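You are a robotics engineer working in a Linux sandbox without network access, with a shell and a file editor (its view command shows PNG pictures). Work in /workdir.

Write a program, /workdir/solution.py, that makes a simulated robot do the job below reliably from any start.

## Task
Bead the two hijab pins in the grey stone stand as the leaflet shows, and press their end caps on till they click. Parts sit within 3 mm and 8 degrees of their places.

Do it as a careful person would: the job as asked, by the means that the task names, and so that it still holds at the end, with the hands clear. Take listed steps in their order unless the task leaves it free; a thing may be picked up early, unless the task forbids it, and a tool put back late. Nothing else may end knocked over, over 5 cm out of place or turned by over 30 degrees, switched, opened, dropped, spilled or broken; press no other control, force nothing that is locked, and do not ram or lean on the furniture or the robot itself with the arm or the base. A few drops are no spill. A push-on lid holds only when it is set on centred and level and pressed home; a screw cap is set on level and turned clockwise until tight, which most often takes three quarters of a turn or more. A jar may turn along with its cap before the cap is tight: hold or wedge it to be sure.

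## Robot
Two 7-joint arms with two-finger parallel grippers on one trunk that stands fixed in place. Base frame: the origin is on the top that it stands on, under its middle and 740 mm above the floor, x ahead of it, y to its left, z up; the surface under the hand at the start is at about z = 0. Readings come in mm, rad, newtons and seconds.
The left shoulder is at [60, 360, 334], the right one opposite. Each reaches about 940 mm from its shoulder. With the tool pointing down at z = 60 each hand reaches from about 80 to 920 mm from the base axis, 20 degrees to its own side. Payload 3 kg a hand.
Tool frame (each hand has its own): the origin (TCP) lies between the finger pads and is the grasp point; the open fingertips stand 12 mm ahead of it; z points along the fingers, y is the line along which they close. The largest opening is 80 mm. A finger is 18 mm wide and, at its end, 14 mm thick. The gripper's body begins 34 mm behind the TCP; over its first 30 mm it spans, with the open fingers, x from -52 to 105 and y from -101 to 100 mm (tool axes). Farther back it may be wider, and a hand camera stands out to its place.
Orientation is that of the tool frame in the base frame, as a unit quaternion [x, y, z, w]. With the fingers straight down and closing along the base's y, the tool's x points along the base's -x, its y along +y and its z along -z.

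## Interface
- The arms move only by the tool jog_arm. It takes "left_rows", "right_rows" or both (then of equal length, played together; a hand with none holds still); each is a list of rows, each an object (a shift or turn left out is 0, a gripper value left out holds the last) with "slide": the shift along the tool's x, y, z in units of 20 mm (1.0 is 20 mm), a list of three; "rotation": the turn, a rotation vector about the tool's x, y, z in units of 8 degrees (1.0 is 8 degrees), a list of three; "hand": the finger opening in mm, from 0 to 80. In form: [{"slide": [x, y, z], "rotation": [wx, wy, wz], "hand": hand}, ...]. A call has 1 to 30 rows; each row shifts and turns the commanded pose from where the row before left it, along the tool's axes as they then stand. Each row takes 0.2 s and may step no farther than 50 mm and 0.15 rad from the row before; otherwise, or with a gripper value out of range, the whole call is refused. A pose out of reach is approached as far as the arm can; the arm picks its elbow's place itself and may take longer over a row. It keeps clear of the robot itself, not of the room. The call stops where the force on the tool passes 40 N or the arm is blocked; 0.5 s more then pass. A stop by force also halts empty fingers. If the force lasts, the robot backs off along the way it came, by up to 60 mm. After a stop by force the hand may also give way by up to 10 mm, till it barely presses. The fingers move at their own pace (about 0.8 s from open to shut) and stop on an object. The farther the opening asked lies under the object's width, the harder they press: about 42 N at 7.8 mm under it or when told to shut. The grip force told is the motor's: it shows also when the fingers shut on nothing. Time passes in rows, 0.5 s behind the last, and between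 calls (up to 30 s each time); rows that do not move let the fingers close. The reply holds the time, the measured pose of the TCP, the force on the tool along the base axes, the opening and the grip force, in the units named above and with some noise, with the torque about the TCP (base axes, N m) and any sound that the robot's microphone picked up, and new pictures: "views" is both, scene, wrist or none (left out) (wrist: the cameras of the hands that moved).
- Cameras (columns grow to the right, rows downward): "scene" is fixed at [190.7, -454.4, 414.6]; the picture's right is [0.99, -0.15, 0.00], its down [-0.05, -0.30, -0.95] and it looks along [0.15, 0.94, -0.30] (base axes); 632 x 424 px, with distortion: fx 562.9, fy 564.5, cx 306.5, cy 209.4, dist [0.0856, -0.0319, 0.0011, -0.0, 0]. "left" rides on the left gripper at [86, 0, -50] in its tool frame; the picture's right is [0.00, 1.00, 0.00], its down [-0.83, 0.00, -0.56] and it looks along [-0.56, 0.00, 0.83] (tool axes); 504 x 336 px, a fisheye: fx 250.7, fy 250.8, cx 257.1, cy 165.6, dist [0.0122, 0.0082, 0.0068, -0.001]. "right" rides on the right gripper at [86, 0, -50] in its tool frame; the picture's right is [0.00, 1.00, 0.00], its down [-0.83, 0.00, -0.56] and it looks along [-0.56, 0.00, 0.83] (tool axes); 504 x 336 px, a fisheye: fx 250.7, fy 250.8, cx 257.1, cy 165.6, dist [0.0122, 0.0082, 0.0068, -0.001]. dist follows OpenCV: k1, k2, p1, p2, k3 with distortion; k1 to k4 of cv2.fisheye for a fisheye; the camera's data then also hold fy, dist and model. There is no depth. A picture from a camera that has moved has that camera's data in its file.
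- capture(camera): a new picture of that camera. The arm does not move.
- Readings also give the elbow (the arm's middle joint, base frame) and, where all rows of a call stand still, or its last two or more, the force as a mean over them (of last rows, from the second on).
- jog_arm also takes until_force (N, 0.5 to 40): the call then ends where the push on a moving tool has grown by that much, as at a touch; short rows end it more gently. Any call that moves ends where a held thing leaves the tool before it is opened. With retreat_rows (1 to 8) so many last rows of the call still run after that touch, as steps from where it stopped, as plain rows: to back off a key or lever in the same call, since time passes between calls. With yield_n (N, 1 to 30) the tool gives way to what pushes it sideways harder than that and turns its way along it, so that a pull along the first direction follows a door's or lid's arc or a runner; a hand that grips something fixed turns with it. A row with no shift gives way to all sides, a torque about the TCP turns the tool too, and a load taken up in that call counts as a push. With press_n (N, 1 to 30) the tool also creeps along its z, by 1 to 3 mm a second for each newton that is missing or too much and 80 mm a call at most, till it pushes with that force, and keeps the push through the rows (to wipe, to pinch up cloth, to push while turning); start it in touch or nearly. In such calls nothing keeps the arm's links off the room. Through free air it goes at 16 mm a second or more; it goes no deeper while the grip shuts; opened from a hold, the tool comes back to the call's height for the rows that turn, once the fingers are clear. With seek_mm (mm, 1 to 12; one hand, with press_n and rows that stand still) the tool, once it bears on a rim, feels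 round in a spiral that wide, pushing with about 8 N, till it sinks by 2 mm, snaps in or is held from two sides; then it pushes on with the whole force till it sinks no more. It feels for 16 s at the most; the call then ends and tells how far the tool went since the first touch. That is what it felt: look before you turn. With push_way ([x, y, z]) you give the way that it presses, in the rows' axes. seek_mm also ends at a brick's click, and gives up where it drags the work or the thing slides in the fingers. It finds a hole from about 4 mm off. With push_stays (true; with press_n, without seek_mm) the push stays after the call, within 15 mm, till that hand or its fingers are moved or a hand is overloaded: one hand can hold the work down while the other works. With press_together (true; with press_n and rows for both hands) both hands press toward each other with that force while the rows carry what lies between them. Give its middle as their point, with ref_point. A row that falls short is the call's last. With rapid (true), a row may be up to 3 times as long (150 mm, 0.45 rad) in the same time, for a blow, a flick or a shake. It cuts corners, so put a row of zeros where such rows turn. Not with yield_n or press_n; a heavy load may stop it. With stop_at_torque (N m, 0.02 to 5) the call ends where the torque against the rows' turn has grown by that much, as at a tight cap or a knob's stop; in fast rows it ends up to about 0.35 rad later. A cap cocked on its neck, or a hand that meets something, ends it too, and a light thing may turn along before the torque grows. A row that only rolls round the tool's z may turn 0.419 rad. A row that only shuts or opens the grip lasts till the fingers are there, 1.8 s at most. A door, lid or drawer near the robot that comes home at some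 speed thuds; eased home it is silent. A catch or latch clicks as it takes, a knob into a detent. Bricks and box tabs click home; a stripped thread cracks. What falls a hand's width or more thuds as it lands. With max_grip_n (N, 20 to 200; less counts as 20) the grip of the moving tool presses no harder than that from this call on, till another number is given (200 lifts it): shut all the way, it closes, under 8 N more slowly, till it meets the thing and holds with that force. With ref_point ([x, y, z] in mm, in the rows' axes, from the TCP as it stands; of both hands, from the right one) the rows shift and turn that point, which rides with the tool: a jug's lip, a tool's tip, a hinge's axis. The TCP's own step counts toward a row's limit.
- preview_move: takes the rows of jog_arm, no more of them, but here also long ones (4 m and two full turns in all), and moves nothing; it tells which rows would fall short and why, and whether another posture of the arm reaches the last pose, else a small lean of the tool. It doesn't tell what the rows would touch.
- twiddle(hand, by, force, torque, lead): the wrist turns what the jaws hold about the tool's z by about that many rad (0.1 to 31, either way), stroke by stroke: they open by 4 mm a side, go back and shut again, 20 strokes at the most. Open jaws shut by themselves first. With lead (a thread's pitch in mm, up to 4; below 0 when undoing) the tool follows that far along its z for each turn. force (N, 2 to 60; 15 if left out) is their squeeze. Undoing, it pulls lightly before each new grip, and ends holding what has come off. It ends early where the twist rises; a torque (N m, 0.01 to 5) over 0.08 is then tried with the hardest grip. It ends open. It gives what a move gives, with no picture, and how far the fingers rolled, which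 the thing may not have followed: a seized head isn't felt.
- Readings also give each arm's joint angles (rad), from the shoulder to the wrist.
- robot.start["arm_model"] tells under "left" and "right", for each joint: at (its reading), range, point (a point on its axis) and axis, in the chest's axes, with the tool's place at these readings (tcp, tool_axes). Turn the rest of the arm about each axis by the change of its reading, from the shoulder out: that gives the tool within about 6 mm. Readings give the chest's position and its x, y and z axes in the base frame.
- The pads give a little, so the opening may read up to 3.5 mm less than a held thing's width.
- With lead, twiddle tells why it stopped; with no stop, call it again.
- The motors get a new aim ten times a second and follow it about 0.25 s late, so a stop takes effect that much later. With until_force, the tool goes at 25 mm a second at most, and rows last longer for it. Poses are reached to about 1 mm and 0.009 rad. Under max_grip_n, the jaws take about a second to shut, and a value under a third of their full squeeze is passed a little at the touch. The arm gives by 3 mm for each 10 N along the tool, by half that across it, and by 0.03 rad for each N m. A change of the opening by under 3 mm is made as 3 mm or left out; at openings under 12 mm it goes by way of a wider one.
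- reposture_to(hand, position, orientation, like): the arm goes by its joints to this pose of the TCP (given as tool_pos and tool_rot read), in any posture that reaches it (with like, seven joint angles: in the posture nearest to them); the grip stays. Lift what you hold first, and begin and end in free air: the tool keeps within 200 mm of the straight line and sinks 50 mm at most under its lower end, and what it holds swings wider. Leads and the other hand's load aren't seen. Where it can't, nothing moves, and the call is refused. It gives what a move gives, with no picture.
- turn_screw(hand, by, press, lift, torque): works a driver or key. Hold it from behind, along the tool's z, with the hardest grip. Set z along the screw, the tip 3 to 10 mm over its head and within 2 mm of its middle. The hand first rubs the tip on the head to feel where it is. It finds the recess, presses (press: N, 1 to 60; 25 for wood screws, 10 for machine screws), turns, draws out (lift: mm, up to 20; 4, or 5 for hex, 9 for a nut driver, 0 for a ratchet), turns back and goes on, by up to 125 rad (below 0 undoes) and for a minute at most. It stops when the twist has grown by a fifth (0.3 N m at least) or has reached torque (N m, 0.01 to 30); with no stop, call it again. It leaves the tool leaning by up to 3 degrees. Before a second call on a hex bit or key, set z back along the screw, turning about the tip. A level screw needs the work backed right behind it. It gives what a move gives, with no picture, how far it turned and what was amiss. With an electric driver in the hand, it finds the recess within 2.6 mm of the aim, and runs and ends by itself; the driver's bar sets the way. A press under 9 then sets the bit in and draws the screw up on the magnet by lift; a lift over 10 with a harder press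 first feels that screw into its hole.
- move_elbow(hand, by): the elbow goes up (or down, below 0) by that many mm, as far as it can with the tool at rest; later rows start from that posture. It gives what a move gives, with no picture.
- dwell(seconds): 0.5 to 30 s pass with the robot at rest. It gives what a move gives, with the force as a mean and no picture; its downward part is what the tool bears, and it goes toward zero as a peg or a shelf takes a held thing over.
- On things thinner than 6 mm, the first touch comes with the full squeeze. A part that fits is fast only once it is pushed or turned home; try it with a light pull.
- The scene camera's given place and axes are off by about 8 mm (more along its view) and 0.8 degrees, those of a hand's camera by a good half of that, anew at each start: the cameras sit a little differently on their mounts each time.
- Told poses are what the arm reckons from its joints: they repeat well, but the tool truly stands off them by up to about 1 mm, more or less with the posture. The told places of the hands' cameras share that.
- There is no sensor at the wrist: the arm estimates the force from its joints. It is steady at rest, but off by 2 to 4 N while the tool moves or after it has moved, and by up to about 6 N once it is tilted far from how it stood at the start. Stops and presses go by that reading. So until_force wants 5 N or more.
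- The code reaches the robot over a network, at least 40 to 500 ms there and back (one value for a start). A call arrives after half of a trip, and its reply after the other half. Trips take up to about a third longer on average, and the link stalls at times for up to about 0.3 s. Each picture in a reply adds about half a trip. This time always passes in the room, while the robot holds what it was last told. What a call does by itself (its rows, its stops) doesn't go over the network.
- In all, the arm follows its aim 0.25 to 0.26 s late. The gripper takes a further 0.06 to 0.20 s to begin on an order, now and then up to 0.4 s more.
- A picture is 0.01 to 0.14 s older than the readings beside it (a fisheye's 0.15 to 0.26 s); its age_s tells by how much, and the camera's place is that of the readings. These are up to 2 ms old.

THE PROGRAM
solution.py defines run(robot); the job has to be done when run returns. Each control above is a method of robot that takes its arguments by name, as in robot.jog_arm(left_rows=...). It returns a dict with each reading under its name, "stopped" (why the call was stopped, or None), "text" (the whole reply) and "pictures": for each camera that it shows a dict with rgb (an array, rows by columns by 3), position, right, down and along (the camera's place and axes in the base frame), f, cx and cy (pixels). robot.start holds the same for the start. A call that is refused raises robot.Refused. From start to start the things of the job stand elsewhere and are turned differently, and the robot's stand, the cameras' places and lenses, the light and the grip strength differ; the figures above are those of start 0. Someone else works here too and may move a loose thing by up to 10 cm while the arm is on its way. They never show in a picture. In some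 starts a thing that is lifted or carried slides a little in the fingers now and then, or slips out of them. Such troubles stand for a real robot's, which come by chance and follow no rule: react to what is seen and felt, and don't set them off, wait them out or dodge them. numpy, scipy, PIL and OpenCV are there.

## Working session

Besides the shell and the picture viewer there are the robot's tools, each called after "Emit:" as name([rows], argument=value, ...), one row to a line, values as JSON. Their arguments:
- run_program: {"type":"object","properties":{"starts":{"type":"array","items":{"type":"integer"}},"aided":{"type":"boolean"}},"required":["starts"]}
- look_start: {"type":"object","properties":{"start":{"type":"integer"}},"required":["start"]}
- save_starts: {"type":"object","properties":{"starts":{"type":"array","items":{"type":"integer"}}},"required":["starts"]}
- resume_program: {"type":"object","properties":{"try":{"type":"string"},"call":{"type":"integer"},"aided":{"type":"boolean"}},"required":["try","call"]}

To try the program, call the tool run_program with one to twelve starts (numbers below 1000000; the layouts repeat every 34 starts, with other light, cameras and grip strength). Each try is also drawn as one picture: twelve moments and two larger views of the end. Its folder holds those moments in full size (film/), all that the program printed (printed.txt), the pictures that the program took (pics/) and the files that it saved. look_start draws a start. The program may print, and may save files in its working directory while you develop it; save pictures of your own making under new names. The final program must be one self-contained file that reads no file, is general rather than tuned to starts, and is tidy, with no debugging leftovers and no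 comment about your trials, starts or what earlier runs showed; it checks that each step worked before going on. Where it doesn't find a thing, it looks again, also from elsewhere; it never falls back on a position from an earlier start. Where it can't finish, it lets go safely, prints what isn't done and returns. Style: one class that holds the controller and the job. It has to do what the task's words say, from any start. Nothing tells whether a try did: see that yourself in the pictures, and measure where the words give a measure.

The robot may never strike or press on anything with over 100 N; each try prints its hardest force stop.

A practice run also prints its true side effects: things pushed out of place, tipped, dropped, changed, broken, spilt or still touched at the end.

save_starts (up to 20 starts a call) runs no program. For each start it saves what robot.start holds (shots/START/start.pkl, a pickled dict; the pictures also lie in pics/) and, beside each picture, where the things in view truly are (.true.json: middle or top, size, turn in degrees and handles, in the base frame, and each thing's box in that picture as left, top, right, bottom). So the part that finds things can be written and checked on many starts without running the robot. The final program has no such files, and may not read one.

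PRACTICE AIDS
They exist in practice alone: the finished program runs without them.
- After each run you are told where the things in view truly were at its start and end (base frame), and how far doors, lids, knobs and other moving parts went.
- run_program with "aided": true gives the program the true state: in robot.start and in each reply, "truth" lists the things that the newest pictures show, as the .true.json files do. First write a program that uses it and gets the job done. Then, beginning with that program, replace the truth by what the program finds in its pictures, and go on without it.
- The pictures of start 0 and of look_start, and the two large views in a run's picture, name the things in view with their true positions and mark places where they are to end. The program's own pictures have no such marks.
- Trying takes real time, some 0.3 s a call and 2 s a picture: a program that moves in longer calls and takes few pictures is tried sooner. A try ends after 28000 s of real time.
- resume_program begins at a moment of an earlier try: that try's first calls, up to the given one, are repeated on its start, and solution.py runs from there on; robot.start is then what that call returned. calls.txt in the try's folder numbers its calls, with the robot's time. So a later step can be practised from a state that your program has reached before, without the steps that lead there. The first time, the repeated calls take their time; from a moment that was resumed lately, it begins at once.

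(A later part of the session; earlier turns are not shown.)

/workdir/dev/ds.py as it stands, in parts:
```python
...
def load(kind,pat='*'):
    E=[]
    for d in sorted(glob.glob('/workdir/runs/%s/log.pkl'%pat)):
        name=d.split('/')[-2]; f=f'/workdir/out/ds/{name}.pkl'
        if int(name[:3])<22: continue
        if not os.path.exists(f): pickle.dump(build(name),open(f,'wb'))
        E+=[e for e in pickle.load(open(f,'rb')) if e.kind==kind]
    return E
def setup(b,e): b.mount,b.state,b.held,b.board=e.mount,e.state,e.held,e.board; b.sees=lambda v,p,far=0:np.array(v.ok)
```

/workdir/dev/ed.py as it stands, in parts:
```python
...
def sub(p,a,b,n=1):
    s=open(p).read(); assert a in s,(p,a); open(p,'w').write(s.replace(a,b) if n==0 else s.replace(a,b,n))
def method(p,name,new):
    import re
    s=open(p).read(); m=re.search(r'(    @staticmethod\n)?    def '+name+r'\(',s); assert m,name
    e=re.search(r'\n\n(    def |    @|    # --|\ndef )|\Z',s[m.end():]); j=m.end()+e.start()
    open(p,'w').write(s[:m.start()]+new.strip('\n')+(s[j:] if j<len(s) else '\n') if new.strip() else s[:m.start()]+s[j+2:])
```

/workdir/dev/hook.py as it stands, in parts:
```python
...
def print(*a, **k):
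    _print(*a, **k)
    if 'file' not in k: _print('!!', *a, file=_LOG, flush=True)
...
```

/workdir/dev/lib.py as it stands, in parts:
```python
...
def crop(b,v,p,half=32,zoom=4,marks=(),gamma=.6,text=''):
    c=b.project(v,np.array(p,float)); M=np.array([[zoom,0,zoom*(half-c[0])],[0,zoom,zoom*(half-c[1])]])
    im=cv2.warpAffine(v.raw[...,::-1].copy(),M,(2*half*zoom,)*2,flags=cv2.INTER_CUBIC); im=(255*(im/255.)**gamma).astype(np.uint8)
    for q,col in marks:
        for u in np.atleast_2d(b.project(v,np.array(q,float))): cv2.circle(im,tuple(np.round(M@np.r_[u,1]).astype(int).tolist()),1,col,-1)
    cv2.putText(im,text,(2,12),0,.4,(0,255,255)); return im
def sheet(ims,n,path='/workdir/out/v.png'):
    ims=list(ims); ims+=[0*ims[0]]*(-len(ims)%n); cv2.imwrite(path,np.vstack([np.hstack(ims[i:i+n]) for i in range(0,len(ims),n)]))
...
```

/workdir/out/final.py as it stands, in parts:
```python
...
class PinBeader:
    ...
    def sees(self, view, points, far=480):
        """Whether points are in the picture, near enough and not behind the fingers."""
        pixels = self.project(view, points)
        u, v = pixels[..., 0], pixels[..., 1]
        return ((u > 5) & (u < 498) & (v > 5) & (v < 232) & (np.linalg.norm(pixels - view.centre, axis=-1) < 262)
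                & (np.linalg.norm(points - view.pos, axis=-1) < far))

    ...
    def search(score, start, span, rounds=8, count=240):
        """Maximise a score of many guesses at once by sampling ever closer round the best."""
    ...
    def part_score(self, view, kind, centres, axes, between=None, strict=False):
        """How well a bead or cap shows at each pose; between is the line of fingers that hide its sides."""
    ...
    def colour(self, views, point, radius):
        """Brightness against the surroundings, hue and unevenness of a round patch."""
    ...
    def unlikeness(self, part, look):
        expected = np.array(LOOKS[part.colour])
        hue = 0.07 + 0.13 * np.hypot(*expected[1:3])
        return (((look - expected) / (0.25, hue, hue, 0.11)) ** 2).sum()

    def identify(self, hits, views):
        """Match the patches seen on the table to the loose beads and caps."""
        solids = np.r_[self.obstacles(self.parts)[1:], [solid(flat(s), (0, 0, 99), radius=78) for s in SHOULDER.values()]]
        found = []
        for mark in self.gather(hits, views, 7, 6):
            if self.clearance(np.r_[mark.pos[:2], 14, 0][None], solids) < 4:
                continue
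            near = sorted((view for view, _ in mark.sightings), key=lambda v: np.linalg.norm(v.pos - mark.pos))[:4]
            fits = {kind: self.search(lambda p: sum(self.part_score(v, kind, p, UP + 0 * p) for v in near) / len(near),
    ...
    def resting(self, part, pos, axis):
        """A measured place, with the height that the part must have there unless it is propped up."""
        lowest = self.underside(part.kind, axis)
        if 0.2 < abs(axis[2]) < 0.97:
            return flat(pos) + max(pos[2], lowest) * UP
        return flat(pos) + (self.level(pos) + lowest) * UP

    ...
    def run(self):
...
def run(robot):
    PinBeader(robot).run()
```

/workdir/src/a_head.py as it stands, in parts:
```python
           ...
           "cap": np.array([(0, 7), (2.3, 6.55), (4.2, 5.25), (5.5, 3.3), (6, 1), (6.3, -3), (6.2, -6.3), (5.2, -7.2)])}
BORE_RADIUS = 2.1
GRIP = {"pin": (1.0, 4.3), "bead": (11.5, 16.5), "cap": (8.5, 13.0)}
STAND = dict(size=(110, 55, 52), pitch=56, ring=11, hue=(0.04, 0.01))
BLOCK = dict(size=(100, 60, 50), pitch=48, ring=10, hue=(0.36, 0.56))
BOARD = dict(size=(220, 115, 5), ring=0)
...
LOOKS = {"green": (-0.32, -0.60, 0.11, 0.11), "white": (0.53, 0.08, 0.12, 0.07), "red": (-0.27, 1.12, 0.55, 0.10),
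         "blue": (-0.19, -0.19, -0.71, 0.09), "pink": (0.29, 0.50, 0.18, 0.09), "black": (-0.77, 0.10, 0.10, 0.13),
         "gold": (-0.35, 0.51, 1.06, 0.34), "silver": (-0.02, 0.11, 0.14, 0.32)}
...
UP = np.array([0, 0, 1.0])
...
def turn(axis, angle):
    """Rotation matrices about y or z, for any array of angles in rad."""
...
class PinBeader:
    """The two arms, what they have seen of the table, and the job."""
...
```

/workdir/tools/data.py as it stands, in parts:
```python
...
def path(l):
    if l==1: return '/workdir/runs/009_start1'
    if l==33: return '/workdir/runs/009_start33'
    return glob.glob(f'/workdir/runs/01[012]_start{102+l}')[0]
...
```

```bash
cd /workdir; cat src/f_job.py; cat dev/hook.py; cat dev/mk.sh
```

```text
    # ------------------------------------------------------------------ handling

    def grasp(self, part, plan, point):
        """Come down on a point, close on the part, make sure of it and lift it."""
        hand, target = plan.hand, point - plan.rot @ plan.hold
        try:
            self.jog(hand, target + plan.rise * plan.way, plan.rot)
            self.fingers(hand, max(plan.gaps))
            self.jog(hand, target + 14 * plan.way, plan.rot)
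            self.settle(hand, target + 14 * plan.way, plan.rot, 0.8)
            if self.jog(hand, target, plan.rot, 3, touch=7) and self.pose(hand)[0][2] > target[2] + 1.5:
                raise Setback(f"the fingers met something over the {part.name}")
            self.fingers(hand, 0)
            if not GRIP[part.kind][0] < self.gap(hand) < GRIP[part.kind][1]:
                if part.kind == "bead" and abs(self.gap(hand) - HEIGHT["bead"]) < 1.5:
                    part.axis = plan.rot[:, 1]
                raise Setback(f"the fingers did not close rightly on the {part.name}")
        except Setback:
            self.barred.append(plan)
            self.fingers(hand, max(plan.gaps))
            self.jog(hand, self.pose(hand)[0] + 30 * plan.way, plan.rot, 15, slack=30)
            raise
        pos, rot = self.pose(hand)
        self.held = SimpleNamespace(part=part, hand=hand, gap=self.gap(hand), tilt=plan.tilt,
                                    pos=(part.pos - pos) @ rot * (1, 0, 1), axis=part.axis @ rot)
        part.box = None
        self.jog(hand, pos + plan.rise * plan.way, plan.rot, 15)

    def release(self, plan):
        """Let go and rise to the top of the approach."""
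        self.held = None
        self.fingers(plan.hand, OPEN)
        pos, rot = self.pose(plan.hand)
        self.jog(plan.hand, flat(pos) + (plan.tcp[2] + plan.rise) * UP, rot, 15, slack=12)

    def pick(self, part, plan):
        """Pick up a bead or cap; False if a close look calls for a new plan."""
        self.tune(plan.hand)
        self.hover(plan)
        axis = part.axis
        if not self.inspect(part, self.two_looks(plan)):
            part.pos = None
            return False
        shift = part.pos - plan.point
        room = self.hand_room(self.gripper(*plan.gaps), plan.tcp + shift, plan.rot, self.obstacles([part]))
        if np.linalg.norm(shift) > 3.5 or abs(part.axis @ axis) < 0.93 or room + plan.leeway < -1:
            return False
        self.grasp(part, plan, part.pos)
        return True

    def pick_plan(self, part, hand, tilt, sweep=0, depth=5.2, **options):
        """How a hand would take a bead or cap. With sweep, it lies that far off centre and one finger brings it in."""
        hold = self.pinch(tilt, min(self.underside(part.kind, part.axis) - 1.3, depth), sweep != 0) + (0, sweep, 0)
        gaps = np.linspace(15, 2 * abs(sweep) + 19, 3) if sweep else (OPEN,)
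        return self.approach(hand, part.pos, tilt, hold, 50 if sweep else 42, gaps, [part], slant=sweep != 0, **options)

    def fitting_plan(self, part, hand, tilt):
        """How a hand would bring a bead or cap down its pin."""
        pin = self.pins[part.metal]
        tip = PIN_LENGTH[pin.colour] - PIN_BELOW_COLLAR
        height = max(self.stack(pin) + HEIGHT[part.kind] / 2, tip - 22)
        hold = self.pinch(tilt, min(HEIGHT[part.kind] / 2 - 1.3, 5.2))
        return self.approach(hand, pin.pos + height * UP, tilt, hold, tip + 36 - height,
                             without=[p for p in self.parts if p.metal == part.metal and (p.done or p is part)])

    def stack(self, pin):
        """How far over the stand a pin's collar and beads reach."""
        return COLLAR_HEIGHT + sum(HEIGHT["bead"] for p in self.parts if p.kind == "bead" and p.done and p.metal == pin.metal)

    def free_spots(self, part):
        """Open places on the table, the roomiest first."""
        spots = self.grid(0, 30)[8:18, 6:20].reshape(-1, 3)
        solids = self.obstacles([part])[1:]
        solids[:, 16] = np.where(solids[:, 5] < 10, 2.5, 1)
        room = self.clearance(np.c_[spots, 0 * spots[:, 0]][:, None], np.r_[solids, [
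            solid(flat(s), (0, 0, 99), radius=150) for s in SHOULDER.values()]])
        order = np.argsort(np.linalg.norm(spots - (370, 250, 0), axis=1) / 8 - np.minimum(room, 110))
        return [spots[k] for k in order if room[k] > 35]

    def set_down_plan(self, part, hand, tilt, hold, axis, fittings=()):
        """Where to put a part down so that one of the fitting hands can take it from there."""
        corners = stance(0, tilt)[2] @ (FINGER[:6, :3] - hold).T
        height = max(self.underside(part.kind, axis), 1.2 - corners.min())
        for spot in self.free_spots(part)[:12:2]:
            plan = self.approach(hand, spot + height * UP, tilt, hold, 42, without=[part])
            if plan and (not fittings or any(self.approach(f.hand, spot + 5 * UP, f.tilt, self.pinch(f.tilt, 3.7), 42,
                                                           without=[part]) for f in fittings[:3])):
                return plan
        return None

    def set_down(self, plan):
        part = self.held.part
        self.hover(plan)
        self.jog(plan.hand, plan.tcp + 12 * UP, plan.rot)
        self.jog(plan.hand, plan.tcp, plan.rot, 2, touch=6)
        part.pos, part.axis, part.views = self.resting(part, plan.point, UP), UP, []
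        part.last_seen = part.pos
        self.release(plan)

    def put_aside(self, tip_by=0):
        """Put down the bead or cap in hand. Tipped half way over, a bead falls flat however it was held."""
        held = self.held
        tilt = max(held.tilt - tip_by, -25)
        plan = self.set_down_plan(held.part, held.hand, tilt, held.pos, stance(0, tilt) @ held.axis)
        if plan is None:
            raise Setback(f"there is no room to put the {held.part.name} down")
        self.set_down(plan)

    def relay(self, part, fittings):
        """Carry a part that lies askew, or out of the fitting hand's reach, to an open place and stand it up."""
        headings = np.arange(0, 360, 5)
        lean = np.degrees(np.arctan2(part.axis[1], part.axis[0]))
        square = headings[abs((headings - lean + 90) % 180 - 90) < 18] if part.axis[2] < 0.95 else headings[::2]
        for sweeps, options in (((0,), dict(headings=square)), ((0,), dict(headings=square, depth=3)),
                                ((0,), dict(headings=headings, leeway=2)), ((-30.5, -15, 15, 30.5), {}),
                                ((-30.5, -15, 0, 15, 30.5), dict(headings=headings, leeway=5))):
            picks = []
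            for hand, tilt, sweep in product(HANDS, (-29, -22, -10, 0, 10, 20, 27, 33, 39, 45, 52), sweeps):
                plan = self.pick_plan(part, hand, tilt, sweep, **options)
                if plan:
                    held = part.axis @ plan.rot
                    plan.later = min(range(-20, 51, 5), key=lambda t: abs(t - 20) / 4000 - (stance(0, t) @ held)[2])
                    plan.axis = stance(0, plan.later) @ held
                    plan.cost += 12 * (1 - plan.axis[2]) + abs(tilt - 20) / 50
                    picks.append(plan)
            for plan in sorted(picks, key=lambda plan: plan.cost):
                put = self.set_down_plan(part, plan.hand, plan.later, plan.hold * (1, 0, 1), plan.axis, fittings)
                if put:
                    if self.pick(part, plan):
                        self.held.tilt = plan.later
                        self.set_down(put)
                    return
        self.barred.clear()
        raise Setback(f"no hand can get at the {part.name}")

    def fetch(self, part):
        """Get a bead or cap, upright, into a hand that can fit it."""
        hand = "left"
        for _ in range(10):
            if part.pos is None:
                self.hunt(part, hand)
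            fittings = [plan for way in product(HANDS, (15, 25, 35, 45)) if (plan := self.fitting_plan(part, *way))]
            if not fittings:
                self.barred.clear()
                raise Setback(f"no hand can get at the {part.metal} pin")
            for plan in fittings:
                plan.cost += abs(plan.tilt - 30) / 25 + 0.5 * (plan.hand not in self.tuned)
            fittings.sort(key=lambda plan: plan.cost)
            best = None
            for fitting in fittings if part.axis[2] > 0.95 else ():
                if fitting.cost < (best.cost if best else fittings[0].cost + 1.5):
                    pick = self.pick_plan(part, fitting.hand, fitting.tilt)
                    if pick and (best is None or pick.cost + fitting.cost < best.cost):
                        pick.cost += fitting.cost
                        best = pick
            if best is None:
                self.relay(part, fittings)
            elif self.pick(part, best):
                return
            else:
                hand = best.hand
        raise Setback(f"the {part.name} could not be picked up")

    # ------------------------------------------------------------------ the job

    def lower_onto(self, plan, mouth, target, pitch, depth):
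        """Lower the held part until its mouth (tool frame) is depth below a target, feeling round if it is stopped."""
        hand, rot = plan.hand, plan.rot
        across = np.array([unit(flat(rot[:, 0])), rot[:, 1]])
        aims = [target + pitch * offset @ across for offset in SPIRAL]
        touch = (target - rot @ mouth)[2]
        brim, tried, self.clicked = touch, [], False
        while aims:
            aim = aims.pop(0)
            over = flat(aim - rot @ mouth)
            self.jog(hand, over + self.pose(hand)[0][2] * UP, rot)
            if not self.jog(hand, over + (brim + 3) * UP, rot, 5, touch=7):
                for _ in range(5):
                    pos, now = self.pose(hand)
                    miss = flat(aim - pos - now @ mouth)
                    if np.linalg.norm(miss) < 0.3 * pitch:
                        break
                    self.jog(hand, pos + 0.6 * miss, now)
                self.jog(hand, flat(self.pose(hand)[0]) + (touch - depth) * UP, self.pose(hand)[1], 2, touch=5)
            reached = self.pose(hand)[0][2]
            brim = max(brim, reached)
            if self.clicked or reached < brim - 0.55 * depth:
                return
            if tried and min(tried)[0] < brim - 0.55 * depth:
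                aims.insert(0, tried.pop(tried.index(min(tried)))[2])
            else:
                tried.append((reached, len(aims), aim))
            self.jog(hand, flat(self.pose(hand)[0]) + (brim + 4) * UP, rot)
        self.jog(hand, self.pose(hand)[0] + 15 * UP, rot)
        raise Setback(f"the {self.held.part.name} did not go on")

    @staticmethod
    def pin_grip(pin):
        """How far above the foot of its collar a pin is held."""
        return PIN_LENGTH[pin.colour] - PIN_BELOW_COLLAR - 19

    def pin_plan(self, pin, hand, tilt, box):
        """How a hand would draw a pin from its ring in a box, or put it there."""
        return self.approach(hand, self.seat(box, pin.metal) + self.pin_grip(pin) * UP, tilt, 0 * UP, 66, without=[pin])

    def draw_pin(self, pin):
        """Take a pin out of the block with a hand that can also put it into the stand."""
        best = None
        for tilt, hand in product((25, 15, 35, 0, 45, -15, 60), HANDS):
            cost = abs(tilt - 25) / 25 + 0.5 * (hand not in self.tuned) + (tilt > 45)
            take = (best is None or cost < best.cost) and self.pin_plan(pin, hand, tilt, self.block)
            put = take and self.pin_plan(pin, hand, tilt, self.stand)
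            if put and (best is None or cost + take.cost + put.cost < best.cost):
                take.cost += cost + put.cost
                best = take
        if best is None:
            self.barred.clear()
            raise Setback(f"no hand can move the {pin.name}")
        self.tune(best.hand)
        self.hover(best)
        views = self.two_looks(best)
        seat = self.measure_seat("block", pin.metal, best, views)
        pin.pos = (flat(self.find_tip(pin, views, seat, 30)[0]) + flat(seat)) / 2 + seat[2] * UP
        self.grasp(pin, best, pin.pos + self.pin_grip(pin) * UP)

    def plant_pin(self, pin, name):
        """Put the pin in hand into its ring in the stand or the block; False if the hand cannot get there."""
        hand, box = self.held.hand, getattr(self, name)
        plan = self.pin_plan(pin, hand, self.held.tilt, box)
        if plan is None:
            return False
        self.hover(plan)
        seat = self.measure_seat(name, pin.metal, plan, self.two_looks(plan))
        self.lower_onto(plan, self.held.pos - PIN_BELOW_COLLAR * self.held.axis, seat, 2.6, 12)
        pos, rot = self.pose(hand)
        home = pos[2] + seat[2] - (pos + rot @ self.held.pos)[2]
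        self.jog(hand, flat(pos) + (home + 6) * UP, rot, 5, touch=9)
        self.jog(hand, flat(self.pose(hand)[0]) + (home - 2) * UP, rot, 1.5, touch=5)
        pin.pos, pin.axis, pin.box = self.seat(box, pin.metal), UP, name
        self.release(plan)
        return True

    def seat_pin(self, pin):
        """Move a pin from the block to its seat in the stand."""
        if pin.box != "stand":
            if self.held is None:
                self.draw_pin(pin)
            if not self.plant_pin(pin, "stand"):
                if not self.plant_pin(pin, "block"):
                    self.barred.clear()
                raise Setback(f"the {pin.name} has to be taken another way")
        self.verify(pin)

    def fit_part(self, part):
        """Thread a bead onto its pin, or press a cap onto it."""
        if part.box != "stand":
            if self.held is None:
                self.fetch(part)
            plan = self.fitting_plan(part, self.held.hand, self.held.tilt)
            if plan is None:
                self.put_aside()
                raise Setback(f"the {part.name} has to be taken another way")
            self.thread(part, plan)
        self.verify(part)

    def thread(self, part, plan):
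        """Bring the part in hand down over its pin's tip and let go of it there."""
        pin, hand = self.pins[part.metal], plan.hand
        self.hover(plan)
        views = self.two_looks(plan)
        seat = self.measure_seat("stand", part.metal, plan, views)
        tip, _ = self.find_tip(pin, views, seat, PIN_LENGTH[pin.colour] - PIN_BELOW_COLLAR - self.stack(pin))
        centre, axis, _ = self.in_hand(views)
        try:
            self.lower_onto(plan, centre - axis * HEIGHT[part.kind] / 2, tip + flat(seat - tip) / 2, 1.4, 7)
        except Setback:
            self.barred.append(plan)
            if self.held:
                self.rise(hand)
                self.put_aside(45 if part.kind == "bead" else 0)
            raise
        pos, rot = self.pose(hand)
        height = pin.pos[2] + self.stack(pin) + HEIGHT["bead"] / 2 if part.kind == "bead" else tip[2]
        self.held, part.pos, part.axis, part.box = None, flat(pin.pos) + height * UP, UP, "stand"
        try:
            if part.kind == "bead":
                self.jog(hand, flat(pos) + (plan.point - rot @ centre + UP)[2] * UP, rot, 4, touch=8)
            else:
                self.press_cap(hand)
        finally:
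            self.release(plan)

    def verify(self, part):
        hand = min(HANDS, key=lambda hand: np.linalg.norm(self.pose(hand)[0] - part.pos))
        self.shows(part, [self.look(hand)])
        part.done = True

    def shows(self, part, views):
        return True

    def press_cap(self, hand):
        """Press the held cap straight down, ever harder, until it is heard to go home."""
        for force in (10, 15, 20, 25, 30):
            if not self.clicked:
                down = -UP @ self.pose(hand)[1]
                self.command("jog_arm", **{f"{hand}_rows": [{}] * 8}, press_n=force, push_way=down.tolist())

    def rise(self, hand):
        """Lift a hand out of the work."""
        pos, rot = self.pose(hand)
        if pos[2] < 150 and self.can_shift(hand, 45 * UP):
            self.jog(hand, pos + 45 * UP, rot, 10, touch=15, slack=30)

    def attempt(self, step, *arguments):
        """Carry out a step, starting it afresh after a setback."""
        for tries in range(9):
            try:
                for hand in HANDS if tries else ():
                    self.rise(hand)
                return step(*arguments)
            except Setback as setback:
                print(f"Setback: {setback}.")
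        raise Setback("a step keeps failing")

    def work(self):
        if self.stand is None:
            self.attempt(self.survey)
        for part in self.parts:
            if not part.done:
                self.attempt(self.seat_pin if part.kind == "pin" else self.fit_part, part)

    def run(self):
        try:
            self.work()
        except Setback as setback:
            print(f"Giving up: {setback}.")
        for hand in HANDS:
            try:
                self.rise(hand)
                self.swing(hand, self.parked(hand))
            except Setback as setback:
                print(f"While clearing away: {setback}.")
        left = [f"{part.name} ({part.metal} pin)" for part in self.parts if not part.done]
        print("Not done: " + ", ".join(left) if left else "Both pins are beaded and capped.")


def run(robot):
    PinBeader(robot).run()


# ======== development only ========
import pickle as _pk, time as _tm, traceback as _tb
np.set_printoptions(precision=2, suppress=True, linewidth=220)
_LOG = open('log.txt', 'w'); _EV = []
def _f(a):
    if isinstance(a, SimpleNamespace):
        if hasattr(a, 'heading'): return f'<{a.hand[0]} t{a.tilt} h{a.heading:.0f} c{a.cost:.1f} p{a.point.round()} y{a.hold[1]:.0f}>'
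        if hasattr(a, 'kind'): return f'<{a.colour} {a.kind} {None if a.pos is None else a.pos.round(1)} {a.axis.round(2) if a.axis[2]<.999 else ""}>'
        if hasattr(a, 'yaw'): return f'<box {a.pos.round(1)} {np.degrees(a.yaw):.1f} s{a.score:.2f}>'
        return '<v>'
    if isinstance(a, (list, tuple)): return '(' + ' '.join(_f(x) for x in a[:4]) + ')'
    if isinstance(a, (float, np.floating)): return f'{a:.2f}'
    return str(a)
class _Robot:
    def __init__(s, r): s.r = r; s.start = r.start; s.Refused = r.Refused; s.n = 0; s.truth = r.start.get('truth'); s.t = 0
    def __getattr__(s, name):
        def call(**k):
            try: rep = getattr(s.r, name)(**k)
            except s.Refused as e: print('   REFUSED', name, e, file=_LOG); raise
            s.n += 1; s.t = rep.get('time_s', s.t)
            if rep.get('truth') and name == 'capture': s.truth = rep['truth']
            extra = [l[:110] for l in rep['text'].split('\n') if not l.startswith(('left_', 'right_', 'chest', 'time_s')) and 'allow a turn' not in l and 'so far' not in l and name != 'capture']
            h = k.get('hand') or ('left' if 'left_rows' in k else 'right')
            if name in ('jog_arm', 'reposture_to'): print(f'    .{s.n}', name[:3], h[0], np.array(rep[h + '_tool_pos']), 'F', rep[h + '_wrist_force'], 'g', rep[h + '_finger_gap'], k.get('until_force', ''), *extra, file=_LOG)
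            elif extra: print(f'    .{s.n}', name, *extra, file=_LOG)
            if name == 'capture': s.pic = rep['pictures'][k['camera']]
            return rep
        return call
def _near(s, p, names):
    T = [t for t in s.robot.truth or [] if t['name'] in names]
    if not T or p is None: return ''
    t = min(T, key=lambda t: np.linalg.norm(np.array(t['centre'][:2]) - p[:2]) + .3 * abs(t['centre'][2] - p[2])); return f" TRUE {t['centre']} tilt {t['tilt']}"
def _wrap(name, before=False, keep=False):
    fn = getattr(PinBeader, name)
    def w(s, *a, **k):
        if before: print(f'[{s.robot.n} {s.robot.t:.0f}s] >', name, *map(_f, a), file=_LOG, flush=True)
        pre = _pk.dumps(([_light(x) for x in a], s.mount, s.gain, s.held and {**vars(s.held), 'part': _light(s.held.part)}, {q: v for q, v in s.state.items() if q not in ('pictures', 'text', 'truth')}, s.board)) if keep else None
        r = fn(s, *a, **k); x = ''
        if name == 'inspect': x = _near(s, a[0].pos, ('bead', 'end cap'))
        if name == 'find_tip': x = _near(s, r[0], ('hijab pin',))
        if name == 'in_hand':
            p, R = s.pose(s.held.hand); x = f' was {s.held.pos} {s.held.axis} world {p + R @ r[0]} {R @ r[1]}' + _near(s, p + R @ r[0], ('bead', 'end cap'))
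        if name == 'calibrate': x = ' '.join(f'{m[:3]}{np.degrees(m[3:])}' for m in s.mount.values())
        if name in ('survey', 'identify'): x = ' '.join(_f(p) for p in s.parts) + _f([s.stand, s.block, s.board])
        if not before or x: print(f'[{s.robot.n}]  ', name, *[_f(q) for q in a[:1]], '->', _f(r), x, file=_LOG, flush=True)
        if keep: _EV.append((name, s.robot.n, pre, r, s.robot.truth))
        return r
    setattr(PinBeader, name, w)
def _light(x):
    if isinstance(x, list): return [_light(y) for y in x]
    if isinstance(x, SimpleNamespace) and hasattr(x, 'rgb'): return x.idx
    if isinstance(x, SimpleNamespace) and hasattr(x, 'views'): return SimpleNamespace(**{**vars(x), 'views': _light(x.views)})
    if isinstance(x, SimpleNamespace) and hasattr(x, 'heading'): return None
    return x
_PICS = []; _look = PinBeader.look
def _lk(s, h):
    v = _look(s, h); v.idx = len(_PICS); _PICS.append((h, s.robot.pic, s.robot.truth, s.robot.n)); return v
PinBeader.look = _lk
for _n in ('survey', 'seat_pin', 'fit_part', 'relay', 'hunt', 'tune', 'pick', 'grasp', 'hover', 'set_down', 'lower_onto', 'put_aside', 'press_cap'): _wrap(_n, True)
for _n in ('inspect', 'find_tip', 'in_hand', 'measure_seat', 'shows'): _wrap(_n, keep=True)
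_wrap('calibrate')
_print = print
def print(*a, **k):
    _print(*a, **k)
    if 'file' not in k: _print('!!', *a, file=_LOG, flush=True)
import io as _io, os as _os
_SNAP = {}
class _P(_pk.Pickler):
    def persistent_id(s, o): return o.idx if isinstance(o, SimpleNamespace) and hasattr(o, 'rgb') else None
_attempt = PinBeader.attempt
def _att(s, step, *a):
    if a and (_SKIP and any(a[0] is s.parts[k] for k in _SKIP)): return
    f = _io.BytesIO(); _P(f).dump({k: v for k, v in vars(s).items() if k not in ('robot', 'state')}); _SNAP[s.robot.n] = f.getvalue()
    return _attempt(s, step, *a)
PinBeader.attempt = _att
def run(robot):
    t = _tm.process_time(); b = PinBeader(_Robot(robot))
    if _RESUME:
        pics, _, _, gain, snap = _pk.load(open(f'/workdir/runs/{_RESUME[0]}/log.pkl', 'rb')); b.gain = gain; cache = {}
        _PICS.extend(pics); b.robot.n = _RESUME[1]
        class U(_pk.Unpickler):
            def persistent_load(s, i):
                if i not in cache: cache[i] = b.view(*pics[i][:2]); cache[i].idx = i
                return cache[i]
        vars(b).update(U(_io.BytesIO(snap[_RESUME[1]])).load())
    try: b.run()
    except Exception: print(_tb.format_exc()[-900:])
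    print('cpu %.0f' % (_tm.process_time() - t)); _LOG.flush()
    _pk.dump((_PICS, _EV, b.mount, b.gain, _SNAP), open('log.pkl', 'wb'))
_RESUME = _SKIP = None
cd /workdir; cat src/*.py > out/final.py; if [ "$1" = final ]; then cp out/final.py solution.py; else cat out/final.py dev/hook.py > solution.py; echo "$1" >> solution.py; fi; python3 -m py_compile solution.py && wc -l solution.py
```

```bash
cd /workdir; cat dev/ed.py dev/ds.py dev/sim.py dev/sum.py dev/drop.py; cat dev/lib.py; ls runs | tail -20; ls
```

```text
A,B,C,D,K,F,H=['/workdir/'+p for p in 'src/a_head.py src/b_see.py src/c_plan.py src/d_move.py src/e_know.py src/f_job.py dev/hook.py'.split()]
def sub(p,a,b,n=1):
    s=open(p).read(); assert a in s,(p,a); open(p,'w').write(s.replace(a,b) if n==0 else s.replace(a,b,n))
def method(p,name,new):
    import re
    s=open(p).read(); m=re.search(r'(    @staticmethod\n)?    def '+name+r'\(',s); assert m,name
    e=re.search(r'\n\n(    def |    @|    # --|\ndef )|\Z',s[m.end():]); j=m.end()+e.start()
    open(p,'w').write(s[:m.start()]+new.strip('\n')+(s[j:] if j<len(s) else '\n') if new.strip() else s[:m.start()]+s[j+2:])
import sys,os,copy; sys.path.insert(0,'/workdir/dev')
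from lib import *
def small(b,v,p,h=56):
    c=np.round(b.project(v,np.array(p,float))).astype(int); M=np.array([[1,0,h-c[0]],[0,1,h-c[1]]],float); w=copy.copy(v)
    f=lambda im:cv2.warpAffine(im,M,(2*h,2*h),borderMode=cv2.BORDER_REPLICATE)
    w.img,w.raw,w.rgb,w.truth,w.centre=f(v.img),f(v.raw),None,None,v.centre+h-c; w.ok=bool(b.sees(v,np.array(p,float))); return w
def build(name):
    r=Run(name); b=r.b; out=[]
    for kind in ('in_hand','inspect','shows'):
      for call,a,res,truth in r.events(kind):
        if not truth: continue
        e=SimpleNamespace(kind=kind,run=name,call=call,mount=b.mount,state=b.state,held=b.held,board=b.board,res=res)
        if kind=='in_hand':
            p,R=b.pose(b.held.hand); c=p+R@b.held.pos; e.part=b.held.part; e.views=[small(b,v,c+v.pos-a[0][-1].pos) for v in a[0]]
        else:
            e.part=a[0]; c=a[0].pos; e.views=[small(b,v,c) for v in a[1]]; e.part.views=[small(b,v,c) for v in a[0].views[:4]] if kind=='inspect' else []
        try: t=nearest(truth,c,('bead','end cap') if e.part.kind!='pin' else ('hijab pin',))
        except ValueError: continue
        e.t=t; e.true=np.array(t['centre']); e.there=np.linalg.norm((e.true-c)[:2 if e.part.kind=='pin' else 3])<6; out.append(e)
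    return out
def load(kind,pat='*'):
    E=[]
    for d in sorted(glob.glob('/workdir/runs/%s/log.pkl'%pat)):
        name=d.split('/')[-2]; f=f'/workdir/out/ds/{name}.pkl'
        if int(name[:3])<22: continue
        if not os.path.exists(f): pickle.dump(build(name),open(f,'wb'))
        E+=[e for e in pickle.load(open(f,'rb')) if e.kind==kind]
    return E
def setup(b,e): b.mount,b.state,b.held,b.board=e.mount,e.state,e.held,e.board; b.sees=lambda v,p,far=0:np.array(v.ok)
import sys,time; sys.path[:0]=['/workdir/tools','/workdir/dev']
from data import load
from lib import *
class Sim(PinBeader):
    def __init__(s,l):
        super().__init__(SimpleNamespace(start={})); s.state={'text':'','stopped':None}; s.log=[]
        L,T=load(l); g=lambda n:[t for t in T if t['name']==n]
        row=max(t['centre'][1] for t in g('rolled hijab')); edge=row+575
        lf=max(g('leaflet'),key=lambda t:t['centre'][1]); R=turn('z',np.radians(lf['yaw']+90)); foot=flat(np.array(lf['centre']))-R[:,0]*96.5
        F=R@turn('y',np.radians(90-LEAFLET_SLOPE)); xs=[t['centre'][0] for t in g('rolled hijab')]; far=max(xs)
        s.room=[TABLE,solid((400,edge+WALL_GAP+500,0),(2000,500,2000)),solid(foot+F@(96,0,130),(100,218,180),F),solid((foot[0]+193+500,0,0),(500,2000,2000))]
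        s.room+=[solid((x,row-500,0),(0,500,95),radius=27) for x in np.linspace(min(xs),far,3)]+[solid((far+300,row-510,0),(300,500,70)),solid((foot[0]+190,row-510,0),(200,500,270))]
        mk=lambda t,K:SimpleNamespace(pos=flat(np.array(t['centre'])),yaw=np.radians(t['yaw']),score=1,**K)
        s.stand=mk(g('pin stand')[0],STAND); s.block=mk(g('wooden block')[0],BLOCK); s.board=mk(g('bead board')[0],BOARD); s.edge=edge
        gold=np.array(max(g('hijab pin'),key=lambda t:t['size'][2])['centre'])
        if np.linalg.norm((s.seat(s.block,'gold')-gold)[:2])>9: s.block.yaw+=np.pi
        B,C=g('bead'),g('end cap')
        for p in s.parts:
            if p.kind=='pin': p.pos=s.seat(s.block,p.metal); continue
            t=(B if p.kind=='bead' else C).pop(); p.pos=np.array(t['centre'])
            if t['tilt']>10:
                loc=(p.pos-s.board.pos)@turn('z',s.board.yaw); k=np.argmax(abs(loc[:2])-(110,57.5)); out=turn('z',s.board.yaw)[:,k]*np.sign(loc[k])
                p.axis=out*np.sin(np.radians(t['tilt']))+UP*np.cos(np.radians(t['tilt']))
        for h in HANDS: put(s,h,s.parked(h)); s.state[h+'_finger_gap']=24
        s.tuned=set(HANDS)
    len=0;n=0;top=0
    def swing(s,h,goal):
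        P=np.array(s.route(h,goal)); put(s,h,goal); s.len+=abs(np.diff(P,axis=0)).max(1).sum()-abs(P[0]-P[-1]).max(); s.n+=len(P)-2
    def jog(s,h,pos,rot,*a,**k): put(s,h,s.follow(h,s.joints(h),pos-s.pose(h)[0])[-1]); return False
    def settle(s,*a): pass
    def fingers(s,h,g): s.state[h+'_finger_gap']=g or {'pin':2.2,'bead':14,'cap':12}[s.cur.kind]
    def look(s,h): return None
    def inspect(s,p,v): return True
    def measure_seat(s,n,m,*a): return s.seat(getattr(s,n),m)
    def find_tip(s,pin,v,near,bare): return near+(PIN_LENGTH[pin.colour]-47)*UP,1
    def in_hand(s,v): return s.held.pos,s.held.axis,1
    def lower_onto(s,plan,mouth,target,pitch,depth): s.jog(plan.hand,target-plan.rot@mouth-depth*UP,plan.rot)
    def press_cap(s,h): pass
    def verify(s,p): p.done=True
    def grasp(s,part,plan,point):
        s.cur=part
        if plan.leeway or len(plan.gaps)>1 or s.inrelay: s.log.append(f'R{point.round().astype(int)[:2]}{plan.hand[0]}{plan.tilt}y{plan.hold[1]:.0f}w{plan.leeway}')
        super().grasp(part,plan,point)
    inrelay=False
    def relay(s,*a):
        s.inrelay=True
        try: super().relay(*a)
        finally: s.inrelay=False
def _p(*a):
    if a[0] not in S.log: S.log.append(a[0])
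final.print=_p
if __name__=='__main__':
  for l in map(int,sys.argv[1:]):
    S=Sim(l); t=time.time()
    for p in S.parts:
        try: S.attempt(S.seat_pin if p.kind=='pin' else S.fit_part,p)
        except Setback: S.log.append(f'FAIL{p.pos}'); S.held=None
    print(l,round(time.time()-t),f'{S.len:.1f}/{S.n}',*S.log,flush=True)
import sys,glob,re
for d in sorted(glob.glob('/workdir/runs/%s_*'%sys.argv[1])):
    L=open(d+'/log.txt').read().split('\n'); out=[]; n=None; cur=''
    for l in L:
        m=re.match(r'\[\d+ \d+s\] > (seat_pin|fit_part) <(\w+) (\w)',l)
        if m: cur=m[2][:3]+m[3]; out.append(' '+cur)
        elif '> lower_onto' in l: m=re.search(r'<(\w) t(-?\d+)',l); out.append(f':{m[1]}{m[2]}'); n=0
        elif n is not None and re.search(r'g [\d.]+ 5 stopped',l): out.append('x')
        elif '> relay' in l: out.append('R')
        elif '> hunt' in l: out.append('H')
        elif l.startswith('!! Setback'): out.append('!'); n=None
        elif '> press_cap' in l: n=None
        elif 'REFUSED' in l: out.append('f')
        if 'snap' in l: out.append('S'+re.search(r', ([-\d.]+)\] g',l)[1].split('.')[0])
        if re.search(r'g [\d.]+ 8',l): n=None
        if 'thud' in l: out.append('T')
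        if 'leant' in l or 'blocked' in l or 'passed its limit' in l: out.append('#')
    print(d.split('/')[-1],''.join(out))
_rng=np.random.default_rng(int(abs(np.random.default_rng().integers(1e6))))
def _work(s):
    s.attempt(s.survey)
    for part in s.parts[:1:-1]+s.parts[-2:]:
      try:
        if part.pos is None or part.axis[2]<.9: 
            if part.kind=='bead' or part.pos is None: continue
            continue
        s.fetch(part); h=s.held.hand
        spots=s.free_spots(part)[:25]; spot=spots[_rng.integers(len(spots))]; z=_rng.choice([25,55,55,90,130]) 
        plan=s.approach(h,spot+z*UP,_rng.choice([-15,0,s.held.tilt,45]),s.held.pos,1,without=[part])
        if not plan: s.put_aside(); continue
        s.hover(plan); s.held=None; s.fingers(h,OPEN); part.pos=None; part.last_seen=spot; s.rise(h)
        try: s.hunt(part,h)
        except Setback: pass
        known=[p.pos for p in s.parts if p.pos is not None and p is not part]
        T=[t for t in s.robot.truth if t['name'].endswith(part.kind) and min(np.linalg.norm(t['centre']-k) for k in known)>7]
        print('DROP',part.name,z,spot[:2],'found',part.pos,'true',[(t['centre'],t['tilt']) for t in T],file=_LOG)
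        if part.pos is None and len(T)==1: part.pos=np.array(T[0]['centre']); part.views=[]
        if part.pos is None: continue
        H=np.arange(0,360,10)
        for tilt in (35,_rng.choice([-20,0,15,45])):
            plan=s.pick_plan(part,h,tilt,headings=H)
            if plan: s.hover(plan); s.inspect(part,s.two_looks(plan)); H=H[abs((H-plan.heading+180)%360-180)>50]
      except Setback as e: print('skip',e,file=_LOG)
PinBeader.work=_work
import sys,pickle,glob,io; sys.path.insert(0,'/workdir/out')
import final; from final import *
np.set_printoptions(precision=2,suppress=True,linewidth=220)
class Run:
    def __init__(s,name):
        s.name=name; s.pics,s.ev,s.mount,s.gain,*r=pickle.load(open(f'/workdir/runs/{name}/log.pkl','rb')); s.snap=r[0] if r else {}
        s.b=PinBeader(SimpleNamespace(start={})); s.b.gain=s.gain; s.b.mount=s.mount
    def view(s,i):
        v=s.b.view(*s.pics[i][:2]); v.idx=i; v.raw=s.pics[i][1]['rgb']; v.truth=s.pics[i][2]; return v
    def events(s,name):
        for n,call,pre,res,truth in s.ev:
            if n!=name: continue
            a,mount,gain,held,state,board=pickle.loads(pre); b=s.b; b.mount,b.gain,b.state,b.board=mount,gain,state,board
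            b.held=held and SimpleNamespace(**held)
            a=[[s.view(i) for i in x] if isinstance(x,list) else x for x in a]
            for x in a:
                if hasattr(x,'views'): x.views=[s.view(i) for i in x.views]
            yield call,a,res,truth
def crop(b,v,p,half=32,zoom=4,marks=(),gamma=.6,text=''):
    c=b.project(v,np.array(p,float)); M=np.array([[zoom,0,zoom*(half-c[0])],[0,zoom,zoom*(half-c[1])]])
    im=cv2.warpAffine(v.raw[...,::-1].copy(),M,(2*half*zoom,)*2,flags=cv2.INTER_CUBIC); im=(255*(im/255.)**gamma).astype(np.uint8)
    for q,col in marks:
        for u in np.atleast_2d(b.project(v,np.array(q,float))): cv2.circle(im,tuple(np.round(M@np.r_[u,1]).astype(int).tolist()),1,col,-1)
    cv2.putText(im,text,(2,12),0,.4,(0,255,255)); return im
def sheet(ims,n,path='/workdir/out/v.png'):
    ims=list(ims); ims+=[0*ims[0]]*(-len(ims)%n); cv2.imwrite(path,np.vstack([np.hstack(ims[i:i+n]) for i in range(0,len(ims),n)]))
def nearest(truth,p,names):
    return min((t for t in truth if t['name'] in names),key=lambda t:np.linalg.norm(np.array(t['centre'])-p))
def restore(r,call=None):
    call=max(k for k in r.snap if call is None or k<=call); cache={}
    class U(pickle.Unpickler):
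        def persistent_load(s,i):
            if i not in cache: cache[i]=r.view(i)
            return cache[i]
    vars(r.b).update(U(io.BytesIO(r.snap[call])).load()); b=r.b
    b.state={}
    for h in HANDS: put(b,h,b.parked(h)); b.state[h+'_finger_gap']=24
    return b
def put(b,h,q):
    p,R,_=b.forward(h,q); b.state.update({h+'_joint angles':q,h+'_tool_pos':p,h+'_tool_rot':Rotation.from_matrix(R).as_quat()})
023_start7
023_start8
023_start9
024_start19
025_start0
025_start11
025_start13
025_start22
025_start26
025_start31
025_start33
025_start6
025_start8
025_start9
026_start1
026_start15
026_start16
026_start20
026_start24
026_start27
__pycache__
dev
out
pics
runs
shots
solution.py
src
start0
tools
```

View /workdir/start0/pics/000_scene.png

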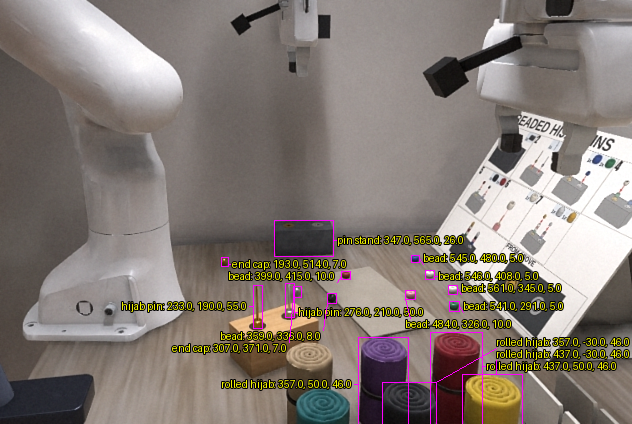

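```bash
cd /workdir; cat > /tmp/e1.py <<'EOF'
import sys; sys.path.insert(0,'/workdir/dev')
from ed import *
method(K,'leaning','')
method(K,'inspect','''
    def fit_pose(self, kind, views, near, lean, reach):
        """The best fit of a bead or cap that leans by a given angle, whichever way."""
        def axes(p):
            return turn("z", p[..., 3]) @ (np.sin(lean), 0, np.cos(lean))

        def score(p):
            return sum(self.part_score(view, kind, p[:, :3], axes(p), strict=True) for view in views) / len(views)

        best, clarity = self.search(score, np.r_[near, 0], (reach, reach, 2, np.pi), 10)
        return SimpleNamespace(pos=best[:3], axis=axes(best), clarity=clarity, lean=lean)

    def inspect(self, part, views):
        """Measure a loose bead or cap close up: upright, on its side or propped on the board. False if it has gone."""
        views = [view for view in views if self.sees(view, part.pos)] or views
        upright = self.fit_pose(part.kind, views, part.pos, 0, 6)
        fits = [upright, self.fit_pose(part.kind, views, upright.pos, np.pi / 2, 3)]
        if abs(self.beyond_board(upright.pos) - 3) < 7:
            fits.append(self.fit_pose(part.kind, views, upright.pos, 0.6, 3))
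        believed = np.arccos(np.clip(part.axis[2], -1, 1))
        best = max(fits, key=lambda fit: fit.clarity + HANDICAP[part.kind] * fit.lean - 0.01 * abs(fit.lean - believed))
        if best.clarity < 0.17 or not self.resembles(part, self.colour(views, best.pos, 4.6)):
            return False
        part.pos, part.axis = self.resting(part, best.pos, best.axis), best.axis
        if best is upright:
            part.pos = self.search(lambda p: sum(self.part_score(view, part.kind, p, UP + 0 * p, strict=True)
                                                 for view in views), part.pos, (2, 2, 0))[0]
        part.last_seen = part.pos
        return True
''')
method(K,'level','''
    def beyond_board(self, point):
        """How far a point lies outside the bead board's outline."""
        if self.board is None:
            return np.inf
        return (abs((point - self.board.pos) @ turn("z", self.board.yaw))[:2] - np.array(self.board.size[:2]) / 2).max()

    def level(self, point):
        """The height on which a part at this point rests: the board's, unless there is room for it beside that."""
        return float(BOARD["size"][2] * (self.beyond_board(point) < 3.2))
''')
sub(K,'''    def identify(self''','''    def resembles(self, part, look):
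        return self.unlikeness(part, look) < 25

    def identify(self''')
sub(A,'BORE_RADIUS = 2.1\n','BORE_RADIUS = 2.1\n# What a fit gains or loses for each rad that it leans: a bore hardly shows from the side, a dome fits any way.\nHANDICAP = {"bead": 0.038, "cap": -0.016}\n')
EOF
python3 /tmp/e1.py; sh dev/mk.sh
cat > dev/t_insp.py <<'EOF'
import sys; sys.path.insert(0,'/workdir/dev')
from ds import *
E=load('inspect'); b=PinBeader(SimpleNamespace(start={})); R=[]
k,n=int(sys.argv[1]),int(sys.argv[2])
for i,e in enumerate(E):
    if i%n!=k: continue
    setup(b,e); p=copy.copy(e.part); looks=[]
    b.resembles=lambda part,look:(looks.append(look),True)[1]
    ok=b.inspect(p,e.views); R.append((i,ok,p.pos,p.axis,looks[0] if looks else None))
pickle.dump(R,open(f'/tmp/insp{k}.pkl','wb'))
EOF
export OMP_NUM_THREADS=1; time (python3 dev/t_insp.py 0 2 & python3 dev/t_insp.py 1 2; wait)
```

```text
1519 solution.py
real	1m8.090s
user	2m6.954s
sys	0m6.766s
```

```bash
cd /workdir; cat > dev/t_insp2.py <<'EOF'
import sys; sys.path.insert(0,'/workdir/dev')
from ds import *
E=load('inspect'); b=PinBeader(SimpleNamespace(start={}))
R=sorted(sum((pickle.load(open(f'/tmp/insp{k}.pkl','rb')) for k in (0,1)),[]),key=lambda r:r[0])
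from collections import Counter,defaultdict
C=Counter(); err=defaultdict(list)
cls=lambda t:'up' if t<12 or t>168 else 'ly' if 70<t<110 else 'pr'
for i,ok,pos,axis,look in R:
    e=E[i]; tc=cls(e.t['tilt']) if e.there else 'gone'; ec=cls(np.degrees(np.arccos(axis[2]))) if ok else 'gone'
    C[e.part.kind,tc,ec]+=1
    if tc!=ec: print(e.run,e.call,e.part.name,tc,ec,e.t['tilt'],e.true,pos,axis)
    if ok and e.there:
        err[e.part.kind,tc].append(pos-e.true)
        u=b.unlikeness(e.part,look); others={c:b.unlikeness(SimpleNamespace(colour=c),look) for c in LOOKS}
        if u>12: print('   colour',e.run,e.call,e.part.name,round(u),min(others,key=others.get),round(min(others.values())),look)
for k in sorted(C): print(k,C[k])
for k,v in err.items(): v=np.array(v); print(k,len(v),np.percentile(np.hypot(v[:,0],v[:,1]),[50,90,100]),np.percentile(abs(v[:,2]),[50,90,100]))
print(E[0].t)
EOF
python3 dev/t_insp2.py
```

```text
Traceback (most recent call last):
  File "/workdir/dev/t_insp2.py", line 15, in <module>
    if u>12: print('   colour',e.run,e.call,e.part.name,round(u),min(others,key=others.get),round(min(others.values())),look)
                                            ^^^^^^^^^^^
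AttributeError: 'types.SimpleNamespace' object has no attribute 'name'
```

```bash
cd /workdir; sed -i 's/e\.part\.name/e.part.colour+e.part.kind/g' dev/t_insp2.py; python3 dev/t_insp2.py
```

```text
   colour 022_start2 377 goldcap 13 gold 13 [0.49 0.61 1.24 0.22]
   colour 022_start3 421 goldcap 17 gold 17 [0.54 0.57 1.19 0.13]
   colour 022_start4 520 silvercap 19 white 4 [0.99 0.08 0.09 0.14]
   colour 022_start5 320 redbead 13 gold 5 [-0.33  0.78  0.72  0.44]
   colour 026_start1 424 goldcap 16 gold 16 [0.45 0.53 1.18 0.09]
   colour 026_start1 463 silvercap 12 white 1 [0.75 0.11 0.12 0.15]
026_start15 514 silvercap up ly 0 [370. 351.   7.] [369.93 347.98   6.3 ] [-0.43  0.9   0.  ]
026_start16 425 goldcap ly pr 85 [529. 182.  11.] [528.46 181.22  12.73] [-0.3   0.48  0.83]
   colour 026_start16 537 silvercap 16 white 3 [0.86 0.06 0.07 0.15]
   colour 026_start20 116 silvercap 13 white 11 [0.85 0.13 0.14 0.4 ]
   colour 026_start20 230 blackbead 17 black 17 [-1.27  0.23  0.26  0.44]
026_start20 287 pinkbead gone up 0 [502. 122.   5.] [491.25 177.77   5.  ] [0. 0. 1.]
026_start20 518 silvercap ly up 90 [239. 191.   6.] [238.97 192.9    7.2 ] [0. 0. 1.]
026_start20 537 silvercap ly up 90 [239. 191.   6.] [239.25 190.42   7.2 ] [0. 0. 1.]
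   colour 026_start24 434 whitebead 30 silver 9 [0.12 0.11 0.16 0.64]
('bead', 'gone', 'gone') 6
('bead', 'gone', 'up') 1
('bead', 'ly', 'ly') 124
('bead', 'pr', 'pr') 10
('bead', 'up', 'up') 217
('cap', 'gone', 'gone') 1
('cap', 'ly', 'ly') 22
('cap', 'ly', 'pr') 1
('cap', 'ly', 'up') 2
('cap', 'up', 'ly') 1
('cap', 'up', 'up') 78
('bead', 'up') 217 [0.95 1.67 3.1 ] [0. 0. 0.]
('cap', 'up') 79 [1.01 1.82 3.02] [  0.2   0.2 101.8]
('bead', 'pr') 10 [1.35 3.43 3.45] [0.82 0.85 1.16]
('bead', 'ly') 124 [1.81 2.11 2.75] [0.2 0.2 1.2]
('cap', 'ly') 25 [1.05 2.05 2.31] [0.3  1.   1.73]
{'name': 'bead', 'centre': [418.0, 401.0, 5.0], 'size': [15.0, 15.0, 10.0], 'yaw': -48.0, 'tilt': 0, 'foot_top_z': [0.0, 10.0]}
```

```bash
cd /workdir; cat > /tmp/t.py <<'EOF'
import sys; sys.path.insert(0,'/workdir/dev')
from ds import *
E=load('shows'); b=PinBeader(SimpleNamespace(start={})); ims=[]
print(len(E))
for e in E:
    if e.run not in('025_start0','025_start8','025_start22','025_start6','025_start13'): continue
    setup(b,e); v=e.views[0]
    ims.append(crop(b,v,e.part.pos,half=36,zoom=2,marks=[(e.part.pos,(0,0,255))],text=e.run[9:]+e.part.colour[:3]+e.part.kind[0]+('' if v.ok else '?')))
sheet(ims,11)
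EOF
python3 /tmp/t.py
```

```text
93
```

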